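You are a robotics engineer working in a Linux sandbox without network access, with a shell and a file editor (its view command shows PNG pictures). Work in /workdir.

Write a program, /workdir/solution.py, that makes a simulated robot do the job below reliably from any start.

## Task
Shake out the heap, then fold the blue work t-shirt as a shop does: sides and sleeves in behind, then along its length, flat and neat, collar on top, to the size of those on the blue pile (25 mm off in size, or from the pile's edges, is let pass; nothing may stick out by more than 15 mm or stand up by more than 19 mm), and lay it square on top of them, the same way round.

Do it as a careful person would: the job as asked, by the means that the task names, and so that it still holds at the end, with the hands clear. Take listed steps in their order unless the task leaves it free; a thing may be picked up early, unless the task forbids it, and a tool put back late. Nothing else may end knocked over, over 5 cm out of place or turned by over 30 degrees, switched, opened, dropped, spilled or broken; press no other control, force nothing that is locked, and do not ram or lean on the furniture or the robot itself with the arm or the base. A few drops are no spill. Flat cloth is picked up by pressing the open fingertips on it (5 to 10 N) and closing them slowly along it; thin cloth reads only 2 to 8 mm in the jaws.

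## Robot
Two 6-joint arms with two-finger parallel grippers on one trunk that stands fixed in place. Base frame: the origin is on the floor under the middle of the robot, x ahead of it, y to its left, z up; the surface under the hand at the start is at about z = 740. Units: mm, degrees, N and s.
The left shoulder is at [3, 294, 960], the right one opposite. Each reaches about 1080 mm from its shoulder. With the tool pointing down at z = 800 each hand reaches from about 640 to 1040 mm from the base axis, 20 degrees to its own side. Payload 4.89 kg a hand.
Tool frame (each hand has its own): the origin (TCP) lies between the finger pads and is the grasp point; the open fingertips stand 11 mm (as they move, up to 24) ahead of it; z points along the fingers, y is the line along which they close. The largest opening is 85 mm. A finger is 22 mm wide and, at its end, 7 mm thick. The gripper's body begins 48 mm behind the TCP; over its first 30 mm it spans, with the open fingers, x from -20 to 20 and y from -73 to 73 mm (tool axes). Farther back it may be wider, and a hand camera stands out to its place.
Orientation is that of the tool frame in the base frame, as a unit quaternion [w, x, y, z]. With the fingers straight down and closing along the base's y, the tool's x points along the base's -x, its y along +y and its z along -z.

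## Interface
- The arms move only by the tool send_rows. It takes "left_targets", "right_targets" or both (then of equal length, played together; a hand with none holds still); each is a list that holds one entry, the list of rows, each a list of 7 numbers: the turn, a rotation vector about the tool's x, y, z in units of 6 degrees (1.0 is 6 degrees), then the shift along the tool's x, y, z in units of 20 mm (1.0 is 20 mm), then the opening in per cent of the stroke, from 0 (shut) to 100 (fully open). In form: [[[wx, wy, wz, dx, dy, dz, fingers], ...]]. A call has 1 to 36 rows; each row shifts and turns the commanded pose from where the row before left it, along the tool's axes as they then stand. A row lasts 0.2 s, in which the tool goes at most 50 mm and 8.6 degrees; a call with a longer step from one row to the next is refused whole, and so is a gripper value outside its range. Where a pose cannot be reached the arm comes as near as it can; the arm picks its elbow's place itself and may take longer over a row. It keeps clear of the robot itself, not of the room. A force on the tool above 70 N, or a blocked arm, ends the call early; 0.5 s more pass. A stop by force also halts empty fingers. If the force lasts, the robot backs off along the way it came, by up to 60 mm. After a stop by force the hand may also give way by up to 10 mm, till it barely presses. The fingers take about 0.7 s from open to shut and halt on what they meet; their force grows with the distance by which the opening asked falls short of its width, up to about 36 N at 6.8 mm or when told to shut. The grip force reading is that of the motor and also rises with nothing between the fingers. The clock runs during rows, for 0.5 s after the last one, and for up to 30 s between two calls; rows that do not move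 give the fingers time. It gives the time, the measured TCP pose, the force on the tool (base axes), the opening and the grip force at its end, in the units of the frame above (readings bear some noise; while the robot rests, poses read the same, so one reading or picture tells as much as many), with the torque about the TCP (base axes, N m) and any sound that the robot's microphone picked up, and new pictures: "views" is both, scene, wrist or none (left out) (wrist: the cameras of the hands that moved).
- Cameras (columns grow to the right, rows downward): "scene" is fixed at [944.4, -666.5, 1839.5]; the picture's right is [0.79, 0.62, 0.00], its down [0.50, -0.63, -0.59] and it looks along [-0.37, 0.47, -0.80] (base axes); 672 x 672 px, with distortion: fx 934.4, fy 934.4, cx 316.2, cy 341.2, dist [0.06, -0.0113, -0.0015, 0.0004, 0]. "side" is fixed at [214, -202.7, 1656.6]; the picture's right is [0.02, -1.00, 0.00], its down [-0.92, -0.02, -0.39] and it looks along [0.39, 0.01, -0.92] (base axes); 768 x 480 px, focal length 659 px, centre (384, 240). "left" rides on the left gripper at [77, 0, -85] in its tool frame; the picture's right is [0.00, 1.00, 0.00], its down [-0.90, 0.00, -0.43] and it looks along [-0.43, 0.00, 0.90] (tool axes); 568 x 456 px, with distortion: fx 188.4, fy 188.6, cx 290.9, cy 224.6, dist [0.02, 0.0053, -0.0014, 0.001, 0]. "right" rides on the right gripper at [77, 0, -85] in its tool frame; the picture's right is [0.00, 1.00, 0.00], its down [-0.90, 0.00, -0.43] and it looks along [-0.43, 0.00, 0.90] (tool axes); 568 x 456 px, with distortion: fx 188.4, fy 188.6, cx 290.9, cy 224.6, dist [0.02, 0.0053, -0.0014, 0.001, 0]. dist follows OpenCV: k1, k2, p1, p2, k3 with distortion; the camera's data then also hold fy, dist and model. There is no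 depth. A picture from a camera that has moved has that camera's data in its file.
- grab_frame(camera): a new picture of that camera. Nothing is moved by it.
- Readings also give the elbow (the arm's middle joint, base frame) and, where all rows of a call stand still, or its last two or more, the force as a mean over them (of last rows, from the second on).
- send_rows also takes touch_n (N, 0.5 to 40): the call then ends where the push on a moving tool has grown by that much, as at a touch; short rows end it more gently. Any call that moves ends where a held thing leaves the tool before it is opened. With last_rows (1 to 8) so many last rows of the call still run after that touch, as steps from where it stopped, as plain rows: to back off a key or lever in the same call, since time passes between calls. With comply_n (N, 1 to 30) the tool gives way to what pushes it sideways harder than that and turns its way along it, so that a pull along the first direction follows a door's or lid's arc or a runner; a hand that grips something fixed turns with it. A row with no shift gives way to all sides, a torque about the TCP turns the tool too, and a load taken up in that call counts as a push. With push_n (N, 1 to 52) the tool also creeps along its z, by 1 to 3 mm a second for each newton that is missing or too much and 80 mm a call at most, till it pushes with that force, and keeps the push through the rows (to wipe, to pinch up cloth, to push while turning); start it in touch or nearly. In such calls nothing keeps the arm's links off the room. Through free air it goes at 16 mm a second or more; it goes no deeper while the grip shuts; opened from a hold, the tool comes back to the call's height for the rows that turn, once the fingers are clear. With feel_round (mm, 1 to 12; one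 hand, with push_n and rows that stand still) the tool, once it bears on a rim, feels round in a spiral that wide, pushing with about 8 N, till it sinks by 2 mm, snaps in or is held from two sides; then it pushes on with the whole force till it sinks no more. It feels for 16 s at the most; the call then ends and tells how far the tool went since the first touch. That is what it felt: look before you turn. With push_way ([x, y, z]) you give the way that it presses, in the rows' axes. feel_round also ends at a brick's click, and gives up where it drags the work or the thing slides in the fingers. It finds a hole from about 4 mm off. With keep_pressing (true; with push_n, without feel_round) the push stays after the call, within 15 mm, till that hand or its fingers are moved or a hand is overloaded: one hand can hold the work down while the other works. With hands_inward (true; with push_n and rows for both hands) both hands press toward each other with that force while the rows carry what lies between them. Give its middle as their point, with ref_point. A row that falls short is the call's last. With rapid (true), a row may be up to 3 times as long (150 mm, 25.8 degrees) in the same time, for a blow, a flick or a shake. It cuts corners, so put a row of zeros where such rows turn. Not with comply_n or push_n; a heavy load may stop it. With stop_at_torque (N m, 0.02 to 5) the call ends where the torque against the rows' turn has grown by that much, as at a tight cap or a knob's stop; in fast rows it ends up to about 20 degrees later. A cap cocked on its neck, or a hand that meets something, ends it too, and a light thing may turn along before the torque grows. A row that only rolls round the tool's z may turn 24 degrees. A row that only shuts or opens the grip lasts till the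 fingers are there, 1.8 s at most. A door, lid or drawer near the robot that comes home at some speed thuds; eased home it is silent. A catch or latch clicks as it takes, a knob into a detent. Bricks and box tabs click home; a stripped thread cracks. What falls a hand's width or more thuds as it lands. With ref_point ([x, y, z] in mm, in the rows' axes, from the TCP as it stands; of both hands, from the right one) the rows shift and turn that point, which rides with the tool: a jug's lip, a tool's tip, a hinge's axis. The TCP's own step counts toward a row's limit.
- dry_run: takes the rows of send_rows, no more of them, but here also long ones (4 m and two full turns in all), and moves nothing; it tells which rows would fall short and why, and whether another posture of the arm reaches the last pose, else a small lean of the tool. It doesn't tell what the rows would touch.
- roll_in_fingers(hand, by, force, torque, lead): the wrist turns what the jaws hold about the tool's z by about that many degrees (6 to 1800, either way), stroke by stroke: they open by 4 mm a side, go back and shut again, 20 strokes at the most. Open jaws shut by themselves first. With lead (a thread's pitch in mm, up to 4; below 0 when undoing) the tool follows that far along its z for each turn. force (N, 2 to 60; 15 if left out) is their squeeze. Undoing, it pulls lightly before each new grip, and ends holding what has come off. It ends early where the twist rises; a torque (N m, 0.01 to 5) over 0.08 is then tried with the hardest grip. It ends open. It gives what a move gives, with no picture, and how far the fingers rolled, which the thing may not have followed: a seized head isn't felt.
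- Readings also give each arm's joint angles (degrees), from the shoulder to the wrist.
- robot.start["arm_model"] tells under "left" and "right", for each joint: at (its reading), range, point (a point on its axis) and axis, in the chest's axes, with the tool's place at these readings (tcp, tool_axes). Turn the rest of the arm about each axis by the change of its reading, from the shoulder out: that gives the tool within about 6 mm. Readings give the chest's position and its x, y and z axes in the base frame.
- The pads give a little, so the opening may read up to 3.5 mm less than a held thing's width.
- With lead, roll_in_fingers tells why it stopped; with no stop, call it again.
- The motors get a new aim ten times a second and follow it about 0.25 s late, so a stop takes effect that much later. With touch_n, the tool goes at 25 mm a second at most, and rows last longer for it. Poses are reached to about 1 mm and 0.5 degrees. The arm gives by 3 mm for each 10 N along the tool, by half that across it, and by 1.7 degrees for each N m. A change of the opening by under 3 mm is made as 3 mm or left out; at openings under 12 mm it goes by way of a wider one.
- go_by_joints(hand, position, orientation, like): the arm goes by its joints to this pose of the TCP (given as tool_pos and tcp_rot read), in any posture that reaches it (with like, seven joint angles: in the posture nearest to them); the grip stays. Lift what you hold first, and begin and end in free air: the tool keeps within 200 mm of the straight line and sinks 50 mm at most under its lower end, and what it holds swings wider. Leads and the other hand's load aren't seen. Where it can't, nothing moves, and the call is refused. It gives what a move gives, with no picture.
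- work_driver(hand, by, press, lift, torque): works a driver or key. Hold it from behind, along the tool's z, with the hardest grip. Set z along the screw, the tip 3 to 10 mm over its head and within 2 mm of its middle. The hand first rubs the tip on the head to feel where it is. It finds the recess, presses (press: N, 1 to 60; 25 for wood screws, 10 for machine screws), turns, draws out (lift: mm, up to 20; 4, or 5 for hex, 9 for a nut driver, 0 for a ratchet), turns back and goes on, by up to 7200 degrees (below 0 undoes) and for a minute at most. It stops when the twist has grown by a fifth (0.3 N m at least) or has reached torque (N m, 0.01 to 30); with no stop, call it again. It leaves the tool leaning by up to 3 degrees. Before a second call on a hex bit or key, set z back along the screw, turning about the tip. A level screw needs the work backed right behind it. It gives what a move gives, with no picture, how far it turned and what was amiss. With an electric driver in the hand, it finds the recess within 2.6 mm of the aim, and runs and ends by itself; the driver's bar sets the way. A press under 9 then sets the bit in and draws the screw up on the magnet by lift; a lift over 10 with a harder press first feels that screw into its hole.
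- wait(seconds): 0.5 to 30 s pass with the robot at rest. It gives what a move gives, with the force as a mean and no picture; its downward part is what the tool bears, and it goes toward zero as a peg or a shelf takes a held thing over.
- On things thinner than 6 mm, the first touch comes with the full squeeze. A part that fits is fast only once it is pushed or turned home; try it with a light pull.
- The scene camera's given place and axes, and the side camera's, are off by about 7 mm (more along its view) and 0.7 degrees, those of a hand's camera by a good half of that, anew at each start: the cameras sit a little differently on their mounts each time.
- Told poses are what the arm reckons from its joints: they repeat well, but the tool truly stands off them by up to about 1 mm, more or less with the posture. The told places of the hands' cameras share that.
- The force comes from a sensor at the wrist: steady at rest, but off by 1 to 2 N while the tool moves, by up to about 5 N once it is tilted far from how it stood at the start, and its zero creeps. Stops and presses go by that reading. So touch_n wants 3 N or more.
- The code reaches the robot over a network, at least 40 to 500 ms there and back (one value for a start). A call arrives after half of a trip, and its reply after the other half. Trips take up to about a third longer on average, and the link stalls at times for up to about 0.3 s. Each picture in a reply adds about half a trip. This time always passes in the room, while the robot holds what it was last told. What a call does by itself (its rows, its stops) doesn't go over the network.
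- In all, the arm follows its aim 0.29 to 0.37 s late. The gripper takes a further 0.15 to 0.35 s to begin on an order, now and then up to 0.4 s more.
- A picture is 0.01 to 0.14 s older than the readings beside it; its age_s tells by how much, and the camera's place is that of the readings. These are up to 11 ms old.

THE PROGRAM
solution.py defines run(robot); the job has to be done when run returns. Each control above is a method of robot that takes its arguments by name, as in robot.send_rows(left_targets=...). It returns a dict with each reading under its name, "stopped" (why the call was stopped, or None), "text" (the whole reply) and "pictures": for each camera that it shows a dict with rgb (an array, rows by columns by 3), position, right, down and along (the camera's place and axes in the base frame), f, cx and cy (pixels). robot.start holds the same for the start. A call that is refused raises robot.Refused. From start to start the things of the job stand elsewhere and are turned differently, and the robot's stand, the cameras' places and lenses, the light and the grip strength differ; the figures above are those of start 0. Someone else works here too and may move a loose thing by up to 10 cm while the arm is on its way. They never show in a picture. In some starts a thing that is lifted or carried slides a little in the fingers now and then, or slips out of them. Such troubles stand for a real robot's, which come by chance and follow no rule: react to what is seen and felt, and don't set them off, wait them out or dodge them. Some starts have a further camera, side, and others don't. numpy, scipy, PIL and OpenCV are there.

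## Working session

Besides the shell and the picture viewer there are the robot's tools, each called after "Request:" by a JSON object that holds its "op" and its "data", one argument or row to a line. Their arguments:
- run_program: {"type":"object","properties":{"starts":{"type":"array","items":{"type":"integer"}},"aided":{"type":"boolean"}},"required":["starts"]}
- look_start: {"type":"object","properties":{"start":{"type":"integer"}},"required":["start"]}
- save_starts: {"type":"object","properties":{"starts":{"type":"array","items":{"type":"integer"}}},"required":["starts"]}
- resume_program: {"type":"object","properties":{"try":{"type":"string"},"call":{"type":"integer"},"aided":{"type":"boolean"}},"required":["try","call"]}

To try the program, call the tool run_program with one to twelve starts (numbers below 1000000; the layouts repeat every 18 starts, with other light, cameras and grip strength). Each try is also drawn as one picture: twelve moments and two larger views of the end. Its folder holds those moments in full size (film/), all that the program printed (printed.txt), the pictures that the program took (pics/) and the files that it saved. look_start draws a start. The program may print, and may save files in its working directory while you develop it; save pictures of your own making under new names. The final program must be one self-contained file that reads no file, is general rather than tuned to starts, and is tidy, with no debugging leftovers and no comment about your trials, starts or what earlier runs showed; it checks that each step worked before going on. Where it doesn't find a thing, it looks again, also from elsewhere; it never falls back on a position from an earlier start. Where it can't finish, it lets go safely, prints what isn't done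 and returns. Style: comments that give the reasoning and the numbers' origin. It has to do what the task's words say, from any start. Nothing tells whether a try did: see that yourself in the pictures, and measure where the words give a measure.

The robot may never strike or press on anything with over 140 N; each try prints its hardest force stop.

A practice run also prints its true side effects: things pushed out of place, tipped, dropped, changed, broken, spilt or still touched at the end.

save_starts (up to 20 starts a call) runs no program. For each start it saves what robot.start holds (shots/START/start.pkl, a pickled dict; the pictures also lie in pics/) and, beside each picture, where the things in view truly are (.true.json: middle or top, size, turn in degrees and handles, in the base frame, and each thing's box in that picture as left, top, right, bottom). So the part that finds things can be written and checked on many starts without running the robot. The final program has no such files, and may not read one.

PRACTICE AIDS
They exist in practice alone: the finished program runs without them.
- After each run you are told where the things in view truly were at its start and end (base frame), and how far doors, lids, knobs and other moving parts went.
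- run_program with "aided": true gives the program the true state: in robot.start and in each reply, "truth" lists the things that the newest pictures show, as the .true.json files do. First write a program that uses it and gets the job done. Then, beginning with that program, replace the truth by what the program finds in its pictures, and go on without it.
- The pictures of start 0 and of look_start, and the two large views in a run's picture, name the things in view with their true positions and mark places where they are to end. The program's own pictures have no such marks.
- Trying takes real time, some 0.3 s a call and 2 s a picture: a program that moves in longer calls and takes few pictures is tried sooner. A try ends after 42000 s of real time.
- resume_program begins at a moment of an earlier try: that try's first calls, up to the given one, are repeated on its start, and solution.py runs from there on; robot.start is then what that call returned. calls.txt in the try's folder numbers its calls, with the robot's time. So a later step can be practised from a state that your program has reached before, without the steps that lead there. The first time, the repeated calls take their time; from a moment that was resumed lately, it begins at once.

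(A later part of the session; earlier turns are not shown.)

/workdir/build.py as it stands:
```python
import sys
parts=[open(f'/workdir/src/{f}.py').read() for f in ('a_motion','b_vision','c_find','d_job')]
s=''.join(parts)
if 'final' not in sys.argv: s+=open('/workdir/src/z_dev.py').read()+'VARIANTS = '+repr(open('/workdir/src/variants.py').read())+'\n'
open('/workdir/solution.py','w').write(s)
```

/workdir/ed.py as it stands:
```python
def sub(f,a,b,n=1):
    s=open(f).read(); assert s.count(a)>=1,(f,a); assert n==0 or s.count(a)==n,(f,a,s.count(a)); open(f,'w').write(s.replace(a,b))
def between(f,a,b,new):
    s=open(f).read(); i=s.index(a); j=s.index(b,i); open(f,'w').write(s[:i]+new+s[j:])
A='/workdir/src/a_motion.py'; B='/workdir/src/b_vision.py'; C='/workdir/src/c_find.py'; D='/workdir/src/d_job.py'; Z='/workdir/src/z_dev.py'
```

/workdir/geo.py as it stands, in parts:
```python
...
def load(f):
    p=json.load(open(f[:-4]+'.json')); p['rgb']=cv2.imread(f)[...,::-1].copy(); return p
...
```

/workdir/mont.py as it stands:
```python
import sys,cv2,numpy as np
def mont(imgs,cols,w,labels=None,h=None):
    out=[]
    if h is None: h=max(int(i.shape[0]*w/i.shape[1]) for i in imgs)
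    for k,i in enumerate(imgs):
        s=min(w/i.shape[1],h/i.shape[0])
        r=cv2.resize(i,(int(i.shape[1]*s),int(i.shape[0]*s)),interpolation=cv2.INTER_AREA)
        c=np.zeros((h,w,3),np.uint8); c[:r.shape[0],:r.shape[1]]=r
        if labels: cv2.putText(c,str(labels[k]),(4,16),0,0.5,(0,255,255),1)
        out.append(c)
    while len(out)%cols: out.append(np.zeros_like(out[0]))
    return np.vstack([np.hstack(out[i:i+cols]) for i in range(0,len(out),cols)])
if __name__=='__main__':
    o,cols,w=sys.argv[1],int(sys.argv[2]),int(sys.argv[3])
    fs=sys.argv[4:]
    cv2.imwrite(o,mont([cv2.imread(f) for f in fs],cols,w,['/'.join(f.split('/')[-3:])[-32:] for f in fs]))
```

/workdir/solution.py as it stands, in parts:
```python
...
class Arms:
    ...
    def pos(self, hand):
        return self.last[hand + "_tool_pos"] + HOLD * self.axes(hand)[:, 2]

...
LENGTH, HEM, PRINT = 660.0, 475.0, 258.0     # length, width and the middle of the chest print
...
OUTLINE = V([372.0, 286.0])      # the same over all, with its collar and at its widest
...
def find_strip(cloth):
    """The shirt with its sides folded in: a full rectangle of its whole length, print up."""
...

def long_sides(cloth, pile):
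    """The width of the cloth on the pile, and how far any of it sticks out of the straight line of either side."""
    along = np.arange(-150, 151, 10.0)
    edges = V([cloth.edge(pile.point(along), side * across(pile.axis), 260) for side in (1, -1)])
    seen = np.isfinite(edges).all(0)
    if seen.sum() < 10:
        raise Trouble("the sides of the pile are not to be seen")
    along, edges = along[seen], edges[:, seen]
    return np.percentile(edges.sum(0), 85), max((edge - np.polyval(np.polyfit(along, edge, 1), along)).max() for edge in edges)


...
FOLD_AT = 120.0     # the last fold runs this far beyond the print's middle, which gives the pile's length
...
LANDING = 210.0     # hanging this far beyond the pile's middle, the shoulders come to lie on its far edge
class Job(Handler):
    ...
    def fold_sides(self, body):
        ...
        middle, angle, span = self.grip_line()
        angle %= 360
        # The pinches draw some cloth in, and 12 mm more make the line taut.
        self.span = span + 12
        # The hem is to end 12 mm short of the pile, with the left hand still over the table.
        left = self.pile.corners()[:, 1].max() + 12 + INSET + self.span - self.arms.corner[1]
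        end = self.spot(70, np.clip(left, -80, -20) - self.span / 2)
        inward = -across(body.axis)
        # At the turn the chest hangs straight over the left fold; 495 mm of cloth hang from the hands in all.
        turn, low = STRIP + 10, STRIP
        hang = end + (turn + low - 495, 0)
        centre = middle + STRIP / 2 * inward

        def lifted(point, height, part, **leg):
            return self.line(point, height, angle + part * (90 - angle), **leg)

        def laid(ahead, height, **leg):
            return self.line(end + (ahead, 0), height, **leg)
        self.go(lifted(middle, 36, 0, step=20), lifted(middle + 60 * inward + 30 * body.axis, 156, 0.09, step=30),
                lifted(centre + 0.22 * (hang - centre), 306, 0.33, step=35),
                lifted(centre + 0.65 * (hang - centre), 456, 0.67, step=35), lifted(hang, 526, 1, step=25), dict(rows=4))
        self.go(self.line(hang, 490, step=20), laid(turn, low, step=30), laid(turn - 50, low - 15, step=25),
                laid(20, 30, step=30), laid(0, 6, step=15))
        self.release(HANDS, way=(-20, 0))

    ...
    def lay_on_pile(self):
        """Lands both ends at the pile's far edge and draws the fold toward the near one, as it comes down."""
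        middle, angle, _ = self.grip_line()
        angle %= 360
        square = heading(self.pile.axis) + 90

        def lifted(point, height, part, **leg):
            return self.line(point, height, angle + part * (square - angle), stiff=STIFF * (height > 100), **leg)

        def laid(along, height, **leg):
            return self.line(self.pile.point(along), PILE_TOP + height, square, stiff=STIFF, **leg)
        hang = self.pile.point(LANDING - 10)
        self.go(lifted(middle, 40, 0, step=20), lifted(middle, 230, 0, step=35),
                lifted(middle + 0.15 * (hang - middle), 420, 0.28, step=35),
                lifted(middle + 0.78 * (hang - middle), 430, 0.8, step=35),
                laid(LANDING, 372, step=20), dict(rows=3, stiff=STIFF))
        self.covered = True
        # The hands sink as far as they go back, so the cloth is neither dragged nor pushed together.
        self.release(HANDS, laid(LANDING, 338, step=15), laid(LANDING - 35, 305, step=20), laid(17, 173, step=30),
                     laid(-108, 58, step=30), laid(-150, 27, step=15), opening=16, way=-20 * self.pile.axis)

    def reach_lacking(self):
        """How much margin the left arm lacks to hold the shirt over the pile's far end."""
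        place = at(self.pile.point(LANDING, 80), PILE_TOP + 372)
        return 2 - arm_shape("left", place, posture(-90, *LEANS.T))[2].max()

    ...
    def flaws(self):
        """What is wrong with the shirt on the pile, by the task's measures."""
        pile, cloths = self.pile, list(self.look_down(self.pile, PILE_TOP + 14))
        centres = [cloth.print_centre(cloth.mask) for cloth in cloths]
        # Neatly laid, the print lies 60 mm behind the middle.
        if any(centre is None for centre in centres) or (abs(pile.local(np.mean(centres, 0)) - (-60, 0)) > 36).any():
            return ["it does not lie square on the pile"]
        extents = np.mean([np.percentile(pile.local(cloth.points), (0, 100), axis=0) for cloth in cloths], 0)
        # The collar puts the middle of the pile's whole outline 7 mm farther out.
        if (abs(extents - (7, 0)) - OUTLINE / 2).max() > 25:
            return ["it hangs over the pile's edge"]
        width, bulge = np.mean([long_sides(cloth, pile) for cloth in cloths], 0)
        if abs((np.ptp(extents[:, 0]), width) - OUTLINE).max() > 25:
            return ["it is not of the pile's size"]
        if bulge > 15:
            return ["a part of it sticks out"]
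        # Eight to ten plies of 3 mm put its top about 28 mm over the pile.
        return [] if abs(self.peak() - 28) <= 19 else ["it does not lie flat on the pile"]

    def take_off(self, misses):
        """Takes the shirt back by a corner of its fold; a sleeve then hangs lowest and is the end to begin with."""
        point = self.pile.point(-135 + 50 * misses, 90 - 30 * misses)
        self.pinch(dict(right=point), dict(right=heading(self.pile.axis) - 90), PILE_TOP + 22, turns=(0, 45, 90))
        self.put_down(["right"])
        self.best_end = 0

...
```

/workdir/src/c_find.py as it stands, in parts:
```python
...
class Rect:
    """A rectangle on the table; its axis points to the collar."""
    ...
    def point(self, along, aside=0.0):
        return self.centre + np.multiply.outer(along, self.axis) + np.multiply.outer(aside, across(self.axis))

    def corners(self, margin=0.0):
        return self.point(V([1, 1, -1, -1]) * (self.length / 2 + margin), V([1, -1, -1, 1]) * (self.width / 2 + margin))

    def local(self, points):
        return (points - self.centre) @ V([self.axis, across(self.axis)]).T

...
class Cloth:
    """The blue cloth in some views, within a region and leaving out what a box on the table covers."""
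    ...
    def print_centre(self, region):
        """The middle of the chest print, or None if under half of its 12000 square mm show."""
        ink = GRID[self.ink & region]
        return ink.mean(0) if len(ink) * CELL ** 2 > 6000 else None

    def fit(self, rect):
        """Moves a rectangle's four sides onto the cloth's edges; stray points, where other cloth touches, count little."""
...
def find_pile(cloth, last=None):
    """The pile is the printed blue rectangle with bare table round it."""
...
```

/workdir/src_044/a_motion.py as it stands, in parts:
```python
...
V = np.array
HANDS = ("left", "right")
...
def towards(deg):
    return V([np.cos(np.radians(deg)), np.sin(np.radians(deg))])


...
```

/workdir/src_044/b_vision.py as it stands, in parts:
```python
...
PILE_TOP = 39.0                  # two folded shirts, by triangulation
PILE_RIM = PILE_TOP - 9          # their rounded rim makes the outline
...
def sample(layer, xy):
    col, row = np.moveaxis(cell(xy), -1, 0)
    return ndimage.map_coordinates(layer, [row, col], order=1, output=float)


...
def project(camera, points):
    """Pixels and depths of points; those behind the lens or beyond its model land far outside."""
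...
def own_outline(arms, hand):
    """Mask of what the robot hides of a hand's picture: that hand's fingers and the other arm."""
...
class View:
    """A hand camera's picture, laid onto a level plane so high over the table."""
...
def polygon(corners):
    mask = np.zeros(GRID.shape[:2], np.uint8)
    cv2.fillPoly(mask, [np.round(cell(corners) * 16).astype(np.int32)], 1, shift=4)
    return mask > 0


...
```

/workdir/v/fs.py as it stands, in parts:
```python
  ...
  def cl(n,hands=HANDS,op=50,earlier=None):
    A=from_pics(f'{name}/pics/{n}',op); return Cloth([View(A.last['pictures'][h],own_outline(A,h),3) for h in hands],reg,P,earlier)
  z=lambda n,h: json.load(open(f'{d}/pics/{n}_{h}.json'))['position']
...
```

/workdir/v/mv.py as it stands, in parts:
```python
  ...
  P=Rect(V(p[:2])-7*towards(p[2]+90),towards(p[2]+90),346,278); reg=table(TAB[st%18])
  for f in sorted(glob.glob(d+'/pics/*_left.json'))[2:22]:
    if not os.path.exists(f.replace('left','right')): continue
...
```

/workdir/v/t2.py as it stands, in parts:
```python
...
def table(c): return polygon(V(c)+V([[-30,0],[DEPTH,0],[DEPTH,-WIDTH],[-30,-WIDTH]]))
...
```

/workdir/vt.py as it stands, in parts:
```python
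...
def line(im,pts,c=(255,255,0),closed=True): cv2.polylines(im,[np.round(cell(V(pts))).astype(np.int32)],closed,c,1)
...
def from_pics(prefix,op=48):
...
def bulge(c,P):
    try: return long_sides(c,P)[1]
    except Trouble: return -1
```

```bash
cd /workdir; C=5 W=360 python v/fin.py 048
```

```text
154.102 along [-189.  197.] aside [-153.  139.] width 292 bulge [4, 3] print [-57.  -9.] peak 31.0 pile off [-3. -2.] 0.2
162.085 along [-189.  208.] aside [-146.  162.] width 308 bulge [6, 6] print [-62.   9.] peak 42.0 pile off [0. 0.] -0.4
164.083 along [-185.  195.] aside [-147.  142.] width 289 bulge [5, 3] print [-50.  -4.] peak 48.0 pile off [-1.  2.] 0.4
164.208 along [-192.  194.] aside [-136.  154.] width 290 bulge [4, 5] print [-57.   6.] peak 42.0 pile off [-1.  2.] 0.4
166.071 along [-198.  203.] aside [-136.  161.] width 297 bulge [6, 7] print [-58.   2.] peak None pile off [-3. -1.] -0.2
166.137 along [-197.  194.] aside [-155.  149.] width 304 bulge [4, 4] print [-63.  -2.] peak 38.0 pile off [-3. -1.] -0.2
169.096 along [-185.  187.] aside [-167.  133.] width 299 bulge [7, 7] print [-51.  -5.] peak 43.0 pile off [-40. -10.] 17.0
170.083 along [-186.  204.] aside [-138.  151.] width 289 bulge [2, 2] print [-52.   6.] peak 41.0 pile off [-2. -0.] -0.5
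172.084 along [-189.  191.] aside [-154.  159.] width 313 bulge [8, 8] print [-70.  -2.] peak 38.0 pile off [-2. -0.] 0.3
173.073 along [-185.  188.] aside [-138.  152.] width 290 bulge [4, 5] print [-59.   1.] peak 37.0 pile off [-1. -1.] -0.1
174.084 along [-193.  190.] aside [-162.  133.] width 294 bulge [2, 4] print [-67.   1.] peak 39.0 pile off [-1. -1.] -0.6
175.084 along [-190.  199.] aside [-136.  151.] width 287 bulge [6, 6] print [-57.  -4.] peak 31.0 pile off [-1. -1.] -0.3
178.083 along [-186.  205.] aside [-149.  153.] width 301 bulge [4, 5] print [-58.   7.] peak 40.0 pile off [-1. -1.] 0.1
179.084 along [-188.  195.] aside [-151.  144.] width 294 bulge [6, 6] print [-59.  -2.] peak 33.0 pile off [-2. -0.] -0.4
```

View /workdir/v/e.png

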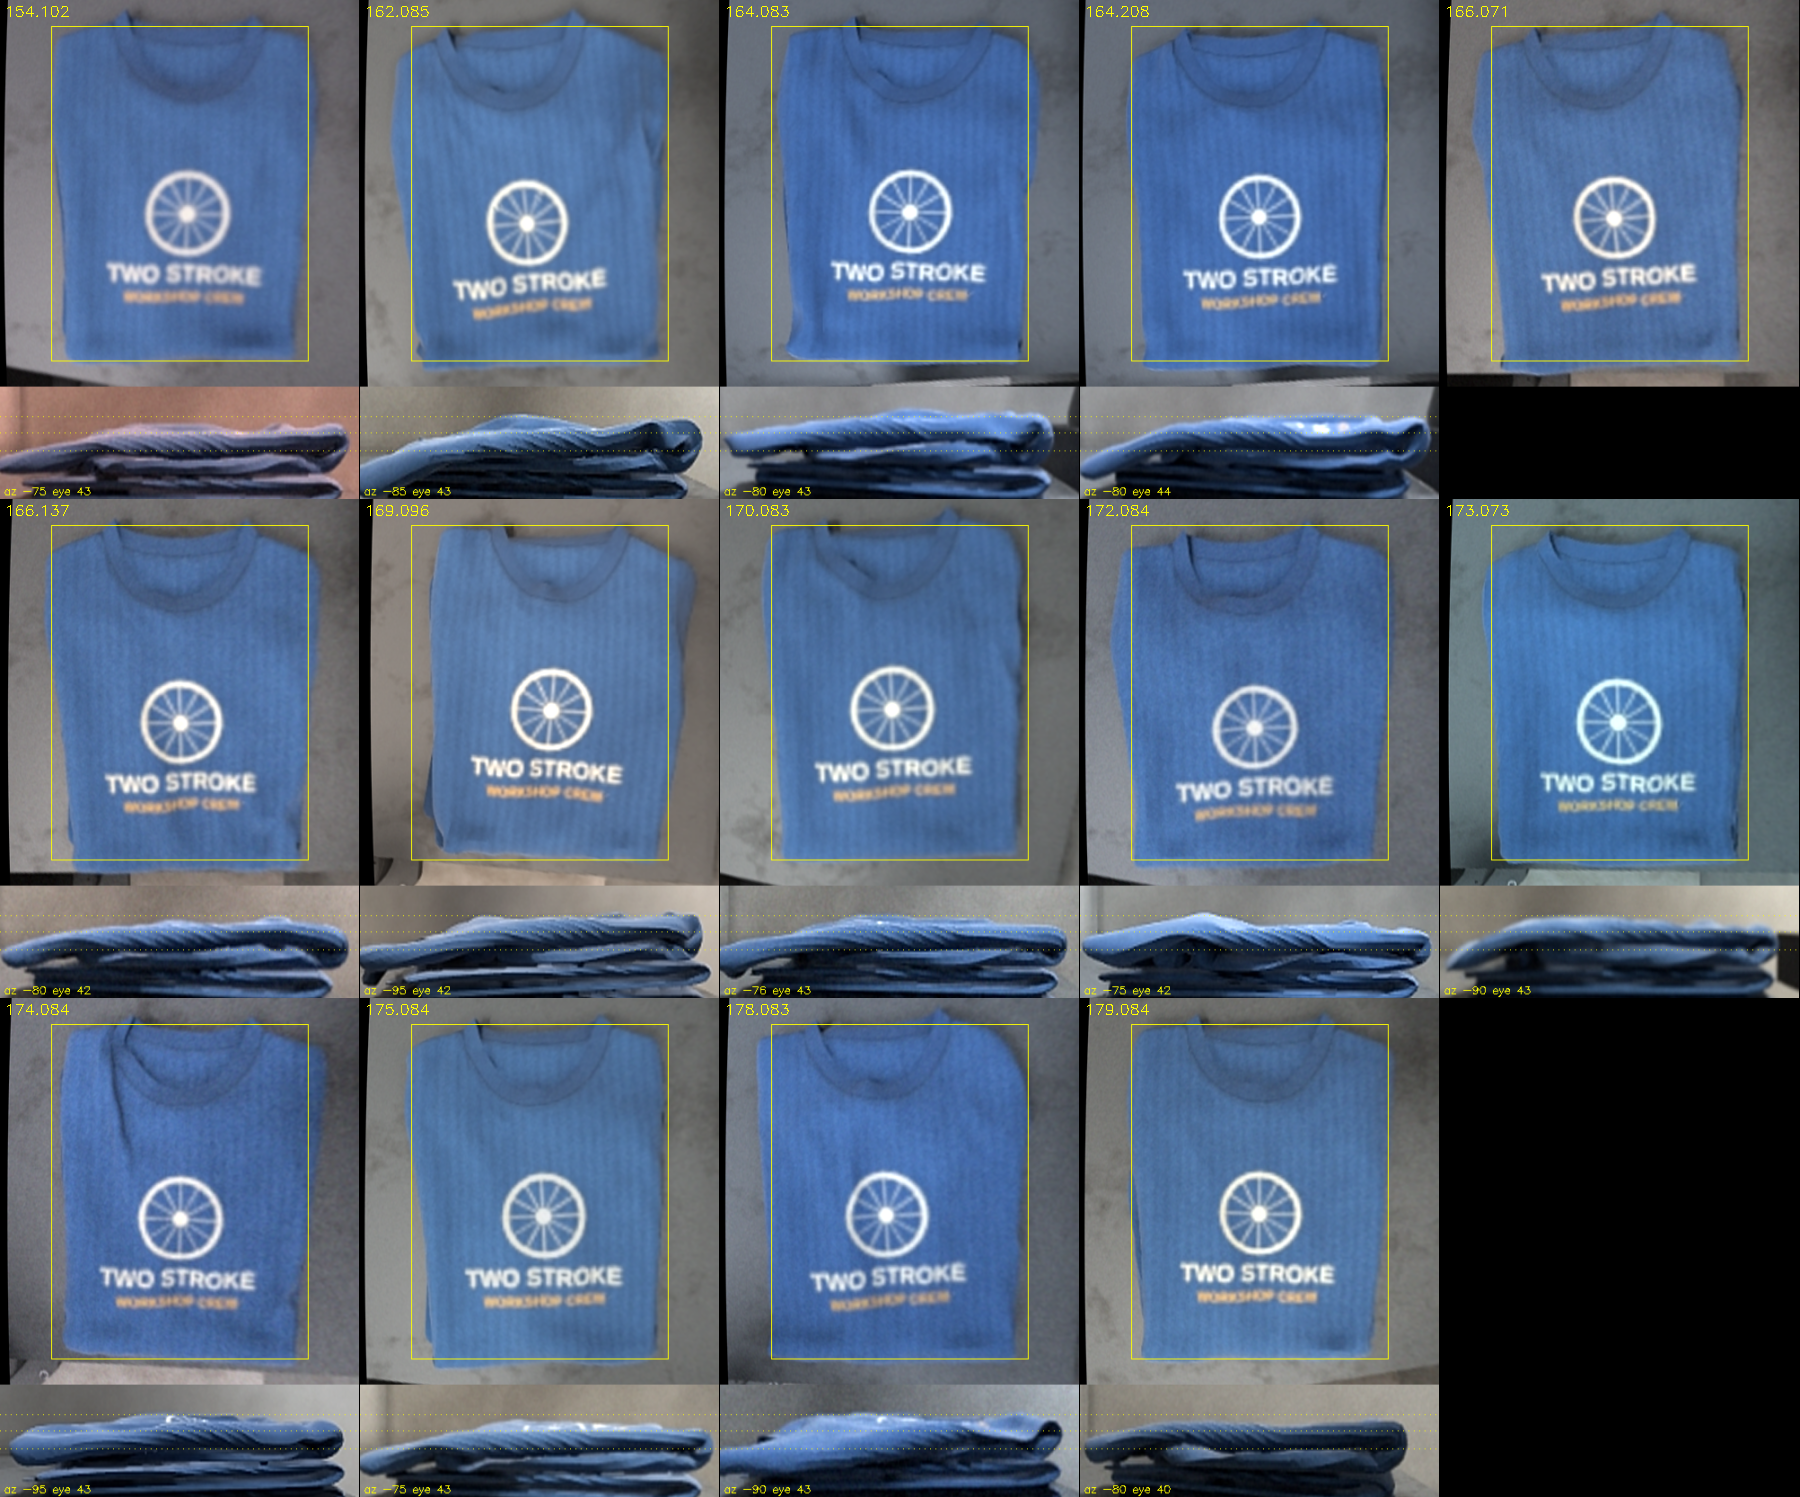

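```bash
cd /workdir; cat > v/outl.py <<'E'
import sys,os; sys.path.insert(0,'/workdir')
from vt import *
from v.t2 import PIL,TAB,table
pile=[];pack=[];fits=[];pf=[]
u,w=np.mgrid[240:-240:-1.,200:-200:-1.]
for d in sorted(sum([glob.glob(f'/workdir/runs/{r}_start*') for r in sys.argv[1].split(',')],[])):
    st=int(d.split('start')[1]); name=d.split('/')[-1]
    J=[(os.path.basename(f)[:-5].split('_'),json.load(open(f))) for f in sorted(glob.glob(d+'/pics/*.json'))]
    J=[(n[0],n[1],j) for n,j in J if n[1] in HANDS]
    p=PIL[st%18]; P=Rect(V(p[:2])-9*towards(p[2]+90),towards(p[2]+90),345,276); reg=table(TAB[st%18])
    for i,(a,b) in enumerate(zip(J,J[1:])):
        if a[1]==b[1]=='right' and abs(a[2]['position'][2]-b[2]['position'][2])<8 and a[2]['position'][2]>1150 and V(a[2]['right'])@V(b[2]['right'])<-.99:
            def cl(h):
                for x in (a,b):
                    A=from_pics(f'{name}/pics/{x[0]}',85); yield Cloth([View(A.last['pictures']['right'],own_outline(A,'right'),h)],reg)
            first=int(a[0])<22 and i<20 and not any(x[2]['position'][2]<1080 for x in J[:i])
            cs=list(cl(PILE_RIM if first else PILE_TOP+14))
            if first: r=[find_pile(c,P) for c in cs]; P=Rect((r[0].centre+r[1].centre)/2,r[0].axis+r[1].axis,345,276)
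            r=[c.fit(P) for c in cs]; sh=(r[0].centre-r[1].centre)/2
            m=np.mean([sample(c.mask,P.point(u+7,w)+s*sh) for c,s in zip(cs,(1,-1))],0)
            e=m>.5; row=[np.mean([x.length for x in r]),np.mean([x.width for x in r]),u[e].min(),u[e].max(),w[e].min(),w[e].max(),np.ptp(u[e]),np.ptp(w[e]),e[240+140].sum(),np.mean([P.local(c.print_centre(polygon(P.corners())))[0] for c in cs])]
            (pile if first else pack).append(m); (pf if first else fits).append(row)
print('fit L, W, near, far, right, left, length, width, width near fold, print'); print('pile  ',np.median(pf,0)); print('packet',np.mean(fits,0)); print('sd    ',np.std(fits,0))
im=np.full((960,800,3),255,np.uint8)
def draw(m,c,t): cv2.drawContours(im,cv2.findContours((cv2.resize(m,None,fx=2,fy=2)>.5).astype(np.uint8),0,1)[0],-1,c,t)
for m in pack: draw(m,(230,190,160),1)
draw(np.mean(pack,0),(200,0,0),2); draw(np.mean(pile,0),(0,0,220),2); cv2.rectangle(im,(114,108),(686,852),(0,150,0),1); cv2.imwrite('v/a.png',im)
E
python v/outl.py 043,048
```

```text
fit L, W, near, far, right, left, length, width, width near fold, print
pile   [ 343.1  274.7 -180.   177.  -145.5  141.   357.   287.   271.5  -78.1]
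packet [ 366.4  280.2 -189.3  197.1 -147.8  149.2  386.4  297.   261.4  -60.2]
sd     [6.3 8.3 4.6 7.6 8.6 8.7 7.7 7.7 5.8 6.8]
```

View /workdir/v/a.png

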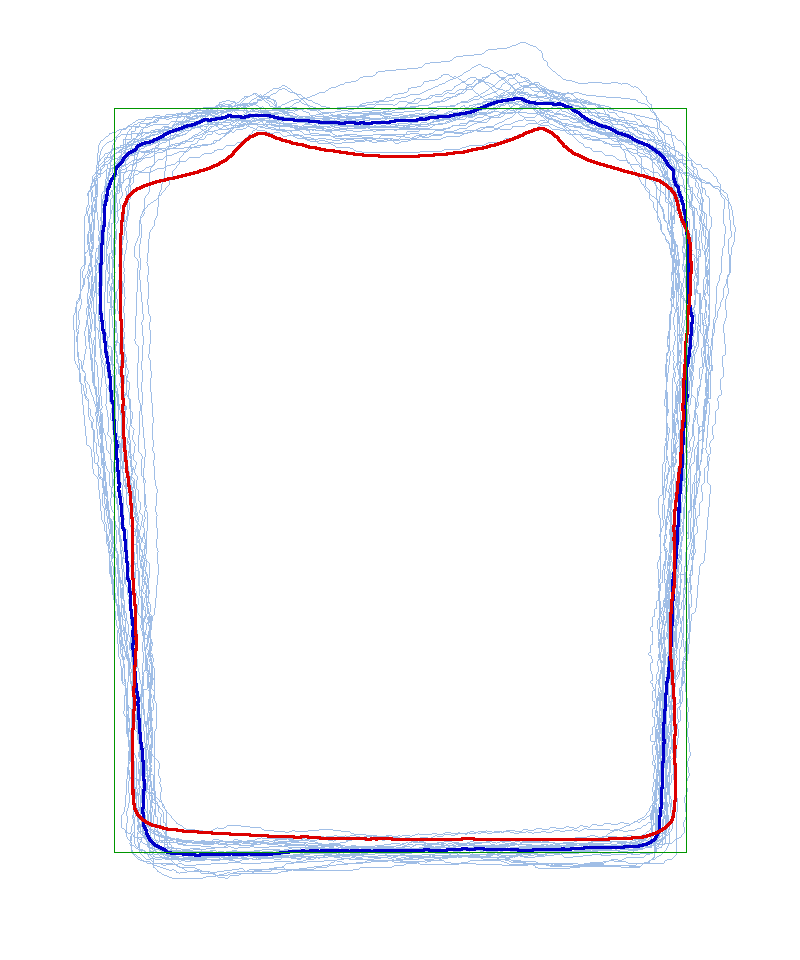

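```bash
cd /workdir; N=1 python v/end.py 039,041 2>&1 | sed 's/ own.*//' | cut -c1-190; cat v/len.py | head -30; python - <<'E'
# the pile's true box in the pictures against its listed size
import json,glob,numpy as np
from vt import *
from scipy import optimize
rows=[]
for f in glob.glob('shots/*/pics/000_side.true.json'):
    T=[o for o in json.load(open(f))['things'] if o['name'].startswith('folded') and o['centre'][2]>760]
    if T: rows.append((json.load(open(f.replace('.true',''))),T[0]))
def res(x):
    out=[]
    for cam,o in rows:
        R_=Rect(o['centre'][:2],towards(o['yaw']+90),x[0],x[1]); px=project(cam,V([[*c,z] for c in R_.corners() for z in (759,779)]))[0]
        out+=list(V([*px.min(0),*px.max(0)])-o['box'])
    return out
r=optimize.least_squares(res,[372,286],loss='cauchy',f_scale=5); print(len(rows),r.x)
E
```

```text
039_start73 top 40.0 mid [-20, 1, 13] neck [173, 30, 2] corners [[163, -128, 7], [149, 161, -5], [-184, 124, 23], [-177, -136, 20]]
039_start83 top 41.0 mid [-15, 2, 13] neck [180, 34, 2] corners [[161, -141, 10], [164, 156, 4], [-184, 127, 19], [-175, -120, 21]]
039_start84 top 38.0 mid [-21, -5, 13] neck [171, -10, 2] corners [[140, -158, 2], [158, 134, 9], [-177, 128, 19], [-182, -128, 8]]
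039_start92 top 33.0 mid [-8, -2, 12] neck [191, -2, -1] corners [[156, 155, -16], [-176, 127, 20], [-178, -136, 16], [179, -133, 6]]
039_start93 top 38.0 mid [-11, 10, 13] neck [182, 26, 2] corners [[163, -117, 10], [147, 162, -10], [-179, 130, 18], [-166, -122, 21]]
039_start94 top 45.0 mid [-2, 6, 15] neck [225, 47, -26] corners [[176, -116, 13], [179, 136, 11], [-184, 134, 11], [-166, -117, 28]]
039_start96 top 38.0 mid [-29, -8, 13] neck [168, -2, 2] corners [[143, 141, 12], [-186, 126, 22], [-192, -138, 22], [148, -143, 19]]
039_start97 top 45.0 mid [-55, -18, 15] neck [133, 66, -3] corners [[157, -86, 17], [74, 178, 12], [-245, 54, 12], [-167, -186, 33]]
039_start99 top 36.0 mid [-11, 12, 13] neck [187, 24, 1] corners [[165, -121, 20], [162, 153, 8], [-178, 144, 25], [-175, -119, 10]]
039_start100 top 37.0 mid [-17, -2, 13] neck [181, 20, 2] corners [[165, -124, 21], [158, 154, 1], [-182, 123, 22], [-182, -124, 27]]
039_start105 top 39.0 mid [-13, -7, 12] neck [185, 22, 2] corners [[153, 155, 8], [-181, 116, 28], [-183, -136, 20], [146, -167, -13]]
039_start107 top 42.0 mid [-10, 6, 12] neck [194, 28, -8] corners [[173, 152, 3], [-183, 131, 18], [-172, -128, 20], [157, -135, 14]]
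041_start108 top 35.0 mid [-11, -9, 13] neck [189, -6, -1] corners [[184, 124, 16], [-177, 127, 17], [-186, -134, 16], [161, -162, 1]]
041_start109 top 40.0 mid [-14, -1, 14] neck [184, 2, 2] corners [[171, 130, 26], [-179, 131, 32], [-175, -133, 23], [152, -152, 1]]
041_start111 top 38.0 mid [-36, -3, 14] neck [162, 21, 2] corners [[139, -135, 11], [140, 155, 11], [-201, 111, 27], [-198, -138, 19]]
041_start112 top 44.0 mid [-14, 6, 12] neck [184, 41, 2] corners [[168, -127, 1], [152, 169, -13], [-182, 122, 16], [-170, -135, 12]]
041_start113 top 39.0 mid [-22, 0, 14] neck [180, 10, 2] corners [[141, -150, 10], [166, 140, 1], [-179, 143, 27], [-193, -128, 8]]
041_start114 top 37.0 mid [-16, -4, 13] neck [180, 15, 2] corners [[171, 131, 10], [-175, 134, 24], [-188, -130, 21], [148, -154, 10]]
041_start115 top 93.0 mid [187, 5, 10] neck [159, 5, -35] corners [[270, -95, -33], [190, 142, -5], [69, 103, 18], [178, -165, -20]]
041_start117 top 34.0 mid [-32, 5, 12] neck [171, 23, 2] corners [[147, -133, 10], [137, 152, 18], [-206, 129, 5], [-190, -135, 21]]
041_start118 top 43.0 mid [-16, -6, 14] neck [189, -10, 1] corners [[158, -154, 4], [172, 132, 19], [-181, 124, 21], [-179, -124, 27]]
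041_start123 top 38.0 mid [-10, 6, 13] neck [192, 23, -9] corners [[165, 162, -7], [-178, 132, 30], [-177, -130, 13], [175, -117, 10]]
041_start125 top 46.0 mid [-19, 1, 12] neck [179, 16, 2] corners [[163, 148, 11], [-177, 126, 18], [-186, -122, 18], [157, -143, 8]]
import sys,os,re; sys.path.insert(0,'/workdir')
from vt import *
from v.t2 import PIL
for d in sorted(sum([glob.glob(f'/workdir/runs/{r}_start*') for r in sys.argv[1].split(',')],[])):
    st=int(d.split('start')[1]); p=PIL[st%18]; R=Rect(p[:2],towards(p[2]+90),1,1)
    fs=sorted(glob.glob(d+'/state*_end.pkl'))
    if not fs: continue
    last,corner,pile=pickle.load(open(fs[-1],'rb'))
    o=[o for o in last['truth'] if o['name']=='blue work t-shirt'][0]
    c=V([R.local(V(q[:2])) for q in o['corners']]); near=c[c[:,0]<0]; far=c[c[:,0]>0]
    t=open(d+'/log.txt').read(); fl=t[t.rindex('===== fold_length'):]
    w=re.findall(r' w ([\d.]+)',fl); 
    strip=re.findall(r"'strip', array\(\[(.*?)\]\), ([-\d.]+), (\d+)",t)[-1]
    # truth just before the last fold
    so=pickle.load(open(sorted(glob.glob(d+'/state*_over.pkl'))[-1],'rb'))[0]; o0=[o for o in so['truth'] if o['name']=='blue work t-shirt'][0]
    pin=re.findall(r"array\(\[\s*([-\d.]+)\s*,\s+([-\d.]+)\s*\]\)",re.findall(r'PINCH.*',fl)[0]); pin=V(pin,float)+corner
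    ax=across(unit(pin[0]-pin[1])); ax=ax*np.sign(ax[1]); nk=V(o0['neck'][:2])-pin.mean(0)
    print(st,'pile est',R.local(pile['centre']).round(),round(heading(pile['axis'])-p[2]-90,1),'fold',near[:,0].mean().round(),near[:,1].mean().round(),'sh',far[:,0].mean().round(),far[:,1].mean().round(),'W',np.ptp(near[:,1]).round(),np.ptp(far[:,1]).round(),'neck',R.local(V(o['neck'][:2])).round(),'top',o['top_z']-779,'| strip',strip[1:],'top',o0['top_z']-740,'neck from pinch',round(nk@ax),round(nk@across(ax)),'w',w[6:8],len(re.findall('PINCH',fl)))Traceback (most recent call last):
  File "<stdin>", line 15, in <module>
    return func(*args, **kwargs)
    vector_fun = VectorFunction(
        fun_wrapped,
    ...<6 lines>...
        workers=workers
    )
    self._update_fun()
    ~~~~~~~~~~~~~~~~^^
    self.f = self.fun_wrapped(xp_copy(self.x))
             ~~~~~~~~~~~~~~~~^^^^^^^^^^^^^^^^^
    return np.atleast_1d(self.fun(x))
                         ~~~~~~~~^^^
    return self.f(x, *self.args, **self.kwargs)
           ~~~~~~^^^^^^^^^^^^^^^^^^^^^^^^^^^^^^
  File "<stdin>", line 13, in res
KeyError: 'box'
```

```bash
cd /workdir; for r in 025 028 030 032 034 035 036 037 038 039 041 042 043; do f=$(ls -d runs/${r}_start* 2>/dev/null | head -1); [ -n "$f" ] && echo $r $(grep -hE "^(STRIP|FOLD_AT|LANDING|FOLDED) =" $f/solution.py | sed 's/ *#.*//') $(grep -hE "line, right =|line = " $f/solution.py | head -1); done; grep -n "STRIP\|FOLDED\|OUTLINE\|LANDING\|FOLD_AT" src/[cd]*.py | cut -c1-190; cat fake.py | head -60
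```

```text
025 FOLDED = (340.0, 272.0) STRIP = 256.0 FOLD_AT = 120.0 line, right = STRIP / 2 + 2, across(body.axis)
030 FOLDED = (340.0, 272.0) STRIP = 256.0 FOLD_AT = 120.0 line, right = STRIP / 2 + LINE, across(body.axis)
032 FOLDED = (340.0, 272.0) STRIP = 256.0 FOLD_AT = 120.0 line, right = STRIP / 2 + LINE, across(body.axis)
034 FOLDED = (340.0, 272.0) STRIP = 256.0 FOLD_AT = 120.0 line, right = STRIP / 2 + LINE, across(body.axis)
035 FOLDED = (340.0, 272.0) STRIP = 280.0 FOLD_AT = 120.0 line, right = STRIP / 2 + LINE, across(body.axis)
036 FOLDED = (340.0, 272.0) STRIP = 280.0 FOLD_AT = 120.0 line, right = STRIP / 2 + LINE, across(body.axis)
037 FOLDED = (340.0, 272.0) STRIP = 280.0 FOLD_AT = 120.0 line, right = STRIP / 2 + LINE, across(body.axis)
038 FOLDED = (340.0, 272.0) STRIP = 272.0 FOLD_AT = 120.0 line, right = STRIP / 2 + LINE, across(body.axis)
039 FOLDED = (340.0, 272.0) STRIP = 258.0 FOLD_AT = 120.0 LANDING = 214.0 line, right = STRIP / 2 - 6, across(body.axis)
041 FOLDED = (340.0, 272.0) STRIP = 258.0 FOLD_AT = 120.0 LANDING = 210.0 line, right = STRIP / 2 - 6, across(body.axis)
042 FOLDED = (340.0, 272.0) STRIP = 258.0 FOLD_AT = 120.0 LANDING = 210.0 line, right = STRIP / 2, across(body.axis)
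043 FOLDED = (340.0, 272.0) STRIP = 256.0 FOLD_AT = 120.0 LANDING = 210.0 line, right = STRIP / 2 - 5, across(body.axis)
src/c_find.py:7:FOLDED = (340.0, 272.0)          # a shirt on the pile, from its fold to its shoulders
src/c_find.py:8:OUTLINE = V([372.0, 286.0])      # the same over all, with its collar and at its widest
src/c_find.py:9:STRIP = 256.0                    # width after the side folds; hanging for the last fold widens the chest by 30
src/c_find.py:127:        beyond = Rect((0, 0), towards(angle), *FOLDED).beyond(offsets)
src/c_find.py:131:            best = score.max(), Rect(places.reshape(-1, 2)[score.argmax()], towards(angle), *FOLDED)
src/c_find.py:182:    if not -130 < rect.length - LENGTH < 80 or rect.width > FOLDED[1] + 55 or cloth.area < 0.77 * rect.length * rect.width:
src/c_find.py:186:    if rect is None or abs(rect.width - STRIP) > 28 or abs(wrap(heading(rect.axis) - 90)) > 40:
src/d_job.py:230:FOLD_AT = 120.0     # the last fold runs this far beyond the print's middle, which gives the pile's length
src/d_job.py:233:LANDING = 210.0     # hanging this far beyond the pile's middle, the shoulders come to lie on its far edge
src/d_job.py:307:            hem = [("left", -HEM / 2), ("right", HEM / 2), ("right", STRIP / 2)]
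src/d_job.py:310:            (near, radii, _), (far, _, _) = [arm_shape(hand, at(body.point(side * 300, STRIP / 2), 60), posture(place[1])[None])
src/d_job.py:341:        line, right = STRIP / 2 - 5, across(body.axis)
src/d_job.py:366:        turn, low = STRIP + 10, STRIP
src/d_job.py:368:        centre = middle + STRIP / 2 * inward
src/d_job.py:384:        along = LENGTH / 2 - PRINT - FOLD_AT
src/d_job.py:424:        hang = self.pile.point(LANDING - 10)
src/d_job.py:428:                laid(LANDING, 372, step=20), dict(rows=3, stiff=STIFF))
src/d_job.py:431:        self.release(HANDS, laid(LANDING, 338, step=15), laid(LANDING - 35, 305, step=20), laid(17, 173, step=30),
src/d_job.py:436:        place = at(self.pile.point(LANDING, 80), PILE_TOP + 372)
src/d_job.py:476:        if (abs(extents - (7, 0)) - OUTLINE / 2).max() > 25:
src/d_job.py:479:        if abs((np.ptp(extents[:, 0]), width) - OUTLINE).max() > 25:
import sys,pickle,os,copy
os.makedirs('/tmp/fk_start0',exist_ok=True); os.chdir('/tmp/fk_start0')
exec(open('/workdir/solution.py').read())
from v.t2 import TAB,PIL
LINES=[]
exec(os.environ.get('VAR',''))
def log(*a): LINES.append(' '.join(map(str,a)))
def snap(*a,**k): pass
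DevJob.keep=lambda *a: None
class F:
    Refused=KeyError
    def __init__(s,i):
        s.start=pickle.load(open(f'/workdir/shots/{i}/start.pkl','rb')); s.st=dict(s.start); s.st.update(stopped=None,text='',clock=0.)
    def send_rows(s,**k):
        st=dict(s.st)
        for h in HANDS:
            if h+'_targets' not in k: continue
            rows=k[h+'_targets'][0]; assert len(rows)<=36
            if 'touch_n' in k: rows=rows[:max(1,len(rows)//2)]
            p=V(st[h+'_tool_pos'],float); R=Rotation.from_quat(np.roll(st[h+'_tcp_rot'],-1))
            m=3 if k.get('rapid') else 1
            for r in rows:
                assert np.linalg.norm(r[3:6])*20<=50*m and np.linalg.norm(r[:3])*6<=8.6*m and 0<=r[6]<=100,r
                p=p+R.apply(V(r[3:6])*20); R=R*Rotation.from_rotvec(V(r[:3])*6,degrees=True)
            st[h+'_tool_pos']=p; st[h+'_tcp_rot']=np.roll(R.as_quat(),1); st[h+'_gripper_width']=max(rows[-1][6]*.85,4)
        st['clock']=round(st['clock']+.5+.2*len(rows),1); s.st=st; return st
class FV:
    def __init__(s,mask,ink): s.seen=np.ones_like(mask); s.blue=(mask&~ink)*1.; s.rgb=None
    def behind(s,p): return polygon(p.corners(14))
def inkof(r): return polygon(Rect(r.point(LENGTH/2-PRINT),r.axis,100,110).corners())
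class FJ(DevJob):
    ink=np.zeros(GRID.shape[:2],bool)
    def views(s,hands=HANDS,height=3): return [FV(s.mask,s.ink)]
    def loose_cloth(s,hands=HANDS,needed=True):
        if len(hands)==2: return super().loose_cloth(hands,needed)
        s.n+=1; S=lambda *p: polygon(V([s.spot(*q) for q in p]))
        s.mask=[S((150,-60),(495,-440),(380,-480),(200,-200)),S((110,-30),(500,-300),(520,-480),(110,-730)),S((110,-140),(580,-140),(580,-615),(110,-615))][min(s.n-1,2)]
        return super().loose_cloth(hands)
for i in map(int,sys.argv[2:] or range(18)):
    LINES.clear(); j=FJ(F(i)); j.arms.corner=V(TAB[i],float); j.n=0
    j.table=polygon(j.spot(0, 0) + V([[-30, 0], [DEPTH, 0], [DEPTH, -WIDTH], [-30, -WIDTH]]))
    N=float(os.environ.get('NOISE',0)); rg=np.random.default_rng(int(N*100)+i); U=lambda *a: (N>0)*rg.uniform(-1,1,len(a))*V(a)
    j.pile=Rect(V(PIL[i][:2])+V([-9,0])+U(8,8),towards(PIL[i][2]+90+U(1.5)[0]),345,276)
    tip=V(pickle.load(open(__import__('glob').glob(f'/workdir/runs/01[78]_start{i}/b.pkl')[0],'rb'))['truth'][0]['own_corners'][2][:2])+V([-10,15])
    def over(): j.go(dict(left=j.lookout("left", 219,-250),right=j.lookout("right", 219,-830))); return j.loose_cloth()
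    def over0(): j.go(dict(left=j.lookout('left', 219,-250),right=j.lookout('right', 219,-830)))
    try:
        j.mask=polygon(V([tip,tip+(250,-60),tip+(250,150)])); j.best_end=180; j.spread(over())
        j.next_step(over(),False)
        neck,way=j.flat_place(); b=Rect(neck+330*towards(way)+U(25,20),-towards(way+U(3)[0]),660,475); j.mask=polygon(Rect(b.point(-10),b.axis,640,475).corners()); j.ink=inkof(b)
        j.next_step(over(),False)
        m=j.grip_line()[0]; yl=max(min(j.pile.corners()[:,1].max()+632,j.spot(0,-20)[1]),j.spot(0,-80)[1])
        b=Rect(V((j.spot(60+STRIP/2,0)[0],yl+36-330))+U(15,15),towards(90+U(3)[0]),660,STRIP); j.mask=polygon(b.corners()); j.ink=inkof(b)
        if j.reach_lacking()>0: j.pile=Rect((495,-556),towards(5.5),345,276); print('nudged',j.reach_lacking())
        j.next_step(over(),False)
        over(); j.mask=polygon(j.pile.corners()); j.flaws(); j.take_off(0); j.holding=set(HANDS); j.put_down(HANDS); j.put_down(['left'])
    except Trouble as e: LINES.append('TROUBLE '+str(e)); print('TROUBLE',e)
    print(i,'clock',j.arms.last['clock'],'flat',j.flat_place()[0]-j.arms.corner,j.flat_place()[1])
    for l in LINES:
        if l.startswith('====='): stage=l.split()[1]
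```

```bash
cd /workdir; python - <<'E'
from ed import *
sub(C,'OUTLINE = V([372.0, 286.0]) ','OUTLINE = V([364.0, 280.0]) ')
sub(C,'STRIP = 256.0                    # width after the side folds; hanging for the last fold widens the chest by 30',
      'STRIP = 246.0                    # width after the side folds; hanging for the last fold widens the chest by 35')
sub(C,'''def long_sides(cloth, pile):
    """The width of the cloth on the pile, and how far any of it sticks out of the straight line of either side."""''',
'''def side_bulge(cloth, pile):
    """How far any of the cloth on the pile sticks out of the straight line of either side."""''')
sub(C,"    return np.percentile(edges.sum(0), 85), max((edge","    return max((edge")
between(D,"        width, bulge = np.mean","        # Eight to ten plies",'''        if abs(np.ptp(extents, axis=0) - OUTLINE).max() > 25:
            return ["it is not of the pile's size"]
        if np.mean([side_bulge(cloth, pile) for cloth in cloths]) > 15:
            return ["a part of it sticks out"]
''')
sub(D,"# Neatly laid, the print lies 60 mm behind the middle.","# On the pile's shirts the print lies 75 mm behind the middle.")
sub(D,"- (-60, 0)) > 36)","- (-75, 0)) > 36)")
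sub(D,"FOLD_AT = 120.0 ","FOLD_AT = 100.0 ")
sub(D,"LANDING = 210.0     # hanging this far beyond the pile's middle, the shoulders come to lie on its far edge\n",
"LANDING = 200.0     # hanging this far beyond the pile's middle, the shoulders come to lie on its far edge\nHANGING = PRINT + FOLD_AT - 5     # from this high the collar hangs down to the pile's top\n")
sub(D,"(hang - middle), 420, 0.28","(hang - middle), HANGING + 50, 0.28")
sub(D,"(hang - middle), 430, 0.8","(hang - middle), HANGING + 60, 0.8")
sub(D,"laid(LANDING, 372, step=20)","laid(LANDING, HANGING, step=20)")
sub(D,"laid(LANDING, 338, step=15), laid(LANDING - 35, 305, step=20), laid(17, 173, step=30),","laid(LANDING, 324, step=15), laid(LANDING - 35, 292, step=20), laid(22, 173, step=30),")
sub(D,"laid(-108, 58, step=30), laid(-150, 27, step=15)","laid(-103, 58, step=30), laid(-145, 27, step=15)")
sub(D,"PILE_TOP + 372)","PILE_TOP + HANGING)")
sub(D,"point(-135 + 50 * misses, 90 - 30 * misses)","point(-130 + 50 * misses, 85 - 30 * misses)")
sub(D,"over the left fold; 495 mm","over the left fold; 490 mm")
sub(D,"(turn + low - 495, 0)","(turn + low - 490, 0)")
sub(D,"self.line(hang, 490, step=20)","self.line(hang, 485, step=20)")
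sub('/workdir/vt.py','long_sides(c,P)[1]','side_bulge(c,P)')
E
python build.py; (python fake.py 10 0 1 2 3 4 5 6 7 8 > /tmp/f1 2>&1 &  python fake.py 10 9 10 11 12 13 14 15 16 17 > /tmp/f2 2>&1; wait); cat /tmp/f1 /tmp/f2 | cut -c1-170 | grep -v "^[0-9]* clock" | head -30; cat /tmp/f1 /tmp/f2 | grep -c clock; python build.py final; python - <<'E'
import solution as S, numpy as np
from v.t2 import PIL
for i,p in PIL.items():
    j=S.Job.__new__(S.Job); j.pile=S.Rect(np.array(p[:2])-7*S.towards(p[2]+90),S.towards(p[2]+90),340,272); print(i,round(j.reach_lacking()),end=' | ')
E
cat > v/stripm.py <<'E'
import sys,os; sys.path.insert(0,'/workdir')
from vt import *
from v.t2 import PIL,TAB,table
for d in sorted(glob.glob(f'/workdir/runs/{sys.argv[1]}_start*')):
  name=os.path.basename(d); st=int(name.split('start')[1]); p=PIL[st%18]
  if st%18==7: p=(p[0]-40,p[1]-10,p[2]+17)
  P=Rect(V(p[:2])-9*towards(p[2]+90),towards(p[2]+90),345,276)
  for f in sorted(glob.glob(d+'/pics/*_left.json'))[5:]:
    n=os.path.basename(f)[:3]
    if not os.path.exists(f.replace('left','right')): continue
    A=from_pics(f'{name}/pics/{n}',50)
    if min(A.pos(h)[2] for h in HANDS)<1250: continue
    c=Cloth([View(A.last['pictures'][h],own_outline(A,h),3) for h in HANDS],table(TAB[st%18]),P); s=c.area>15000 and find_strip(c)
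    if s: sz=cv2.minAreaRect(c.points.astype(np.float32))[1]; print(st,round(max(sz)),round(min(sz)),round(c.area/sz[0]/sz[1],2),round(s.width),end=' | ')
E
echo; python v/stripm.py 048
```

```text
    shake_and_lay      NEAR right right row 2 ball 14 19 [   99.3 -1073.   1573.4]
    shake_and_lay      NEAR right right row 1 ball 14 19 [   99.3 -1073.   1573.4]
    shake_and_lay      NEAR right right row 0 ball 14 19 [   99.3 -1073.   1573.4]
    shake_and_lay      NEAR right right row 2 ball 14 20 [   98.6 -1072.3  1573.6]
    shake_and_lay      NEAR right right row 1 ball 14 20 [   98.6 -1072.3  1573.6]
    shake_and_lay      NEAR right right row 0 ball 14 20 [   98.6 -1072.3  1573.6]
nudged -29.370327277078104
    shake_and_lay      NEAR left rack row 4 ball 14 19 [ 322.7  -49.9 1549. ]
    shake_and_lay      NEAR left rack row 4 ball 14 19 [ 322.7  -49.9 1549. ]
    shake_and_lay      NEAR left rack row 4 ball 14 19 [ 322.6  -50.  1549. ]
    shake_and_lay      NEAR left rack row 4 ball 14 19 [ 322.6  -50.  1549. ]
    shake_and_lay      NEAR right right row 2 ball 14 18 [   99.8 -1073.5  1573.3]
    shake_and_lay      NEAR right right row 1 ball 14 18 [   99.8 -1073.5  1573.3]
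    shake_and_lay      NEAR right right row 0 ball 14 18 [   99.8 -1073.5  1573.3]
18
0 -74 | 1 -182 | 2 -211 | 3 -197 | 4 -210 | 5 -62 | 6 -163 | 7 128 | 8 -190 | 9 -201 | 10 -189 | 11 -162 | 12 -49 | 13 -189 | 14 -206 | 15 -199 | 16 -136 | 17 -175 | 
154 672 254 0.96 249 | 162 666 265 0.89 259 | 164 680 264 0.94 254 | 164 682 262 0.95 255 | 166 655 258 0.95 256 | 166 654 260 0.96 254 | 169 698 257 0.93 248 | 170 688 258 0.94 255 | 172 664 265 0.95 260 | 173 699 257 0.92 251 | 174 688 260 0.96 256 | 175 682 250 0.92 243 | 178 697 253 0.95 256 | 179 674 258 0.91 255 | 
```

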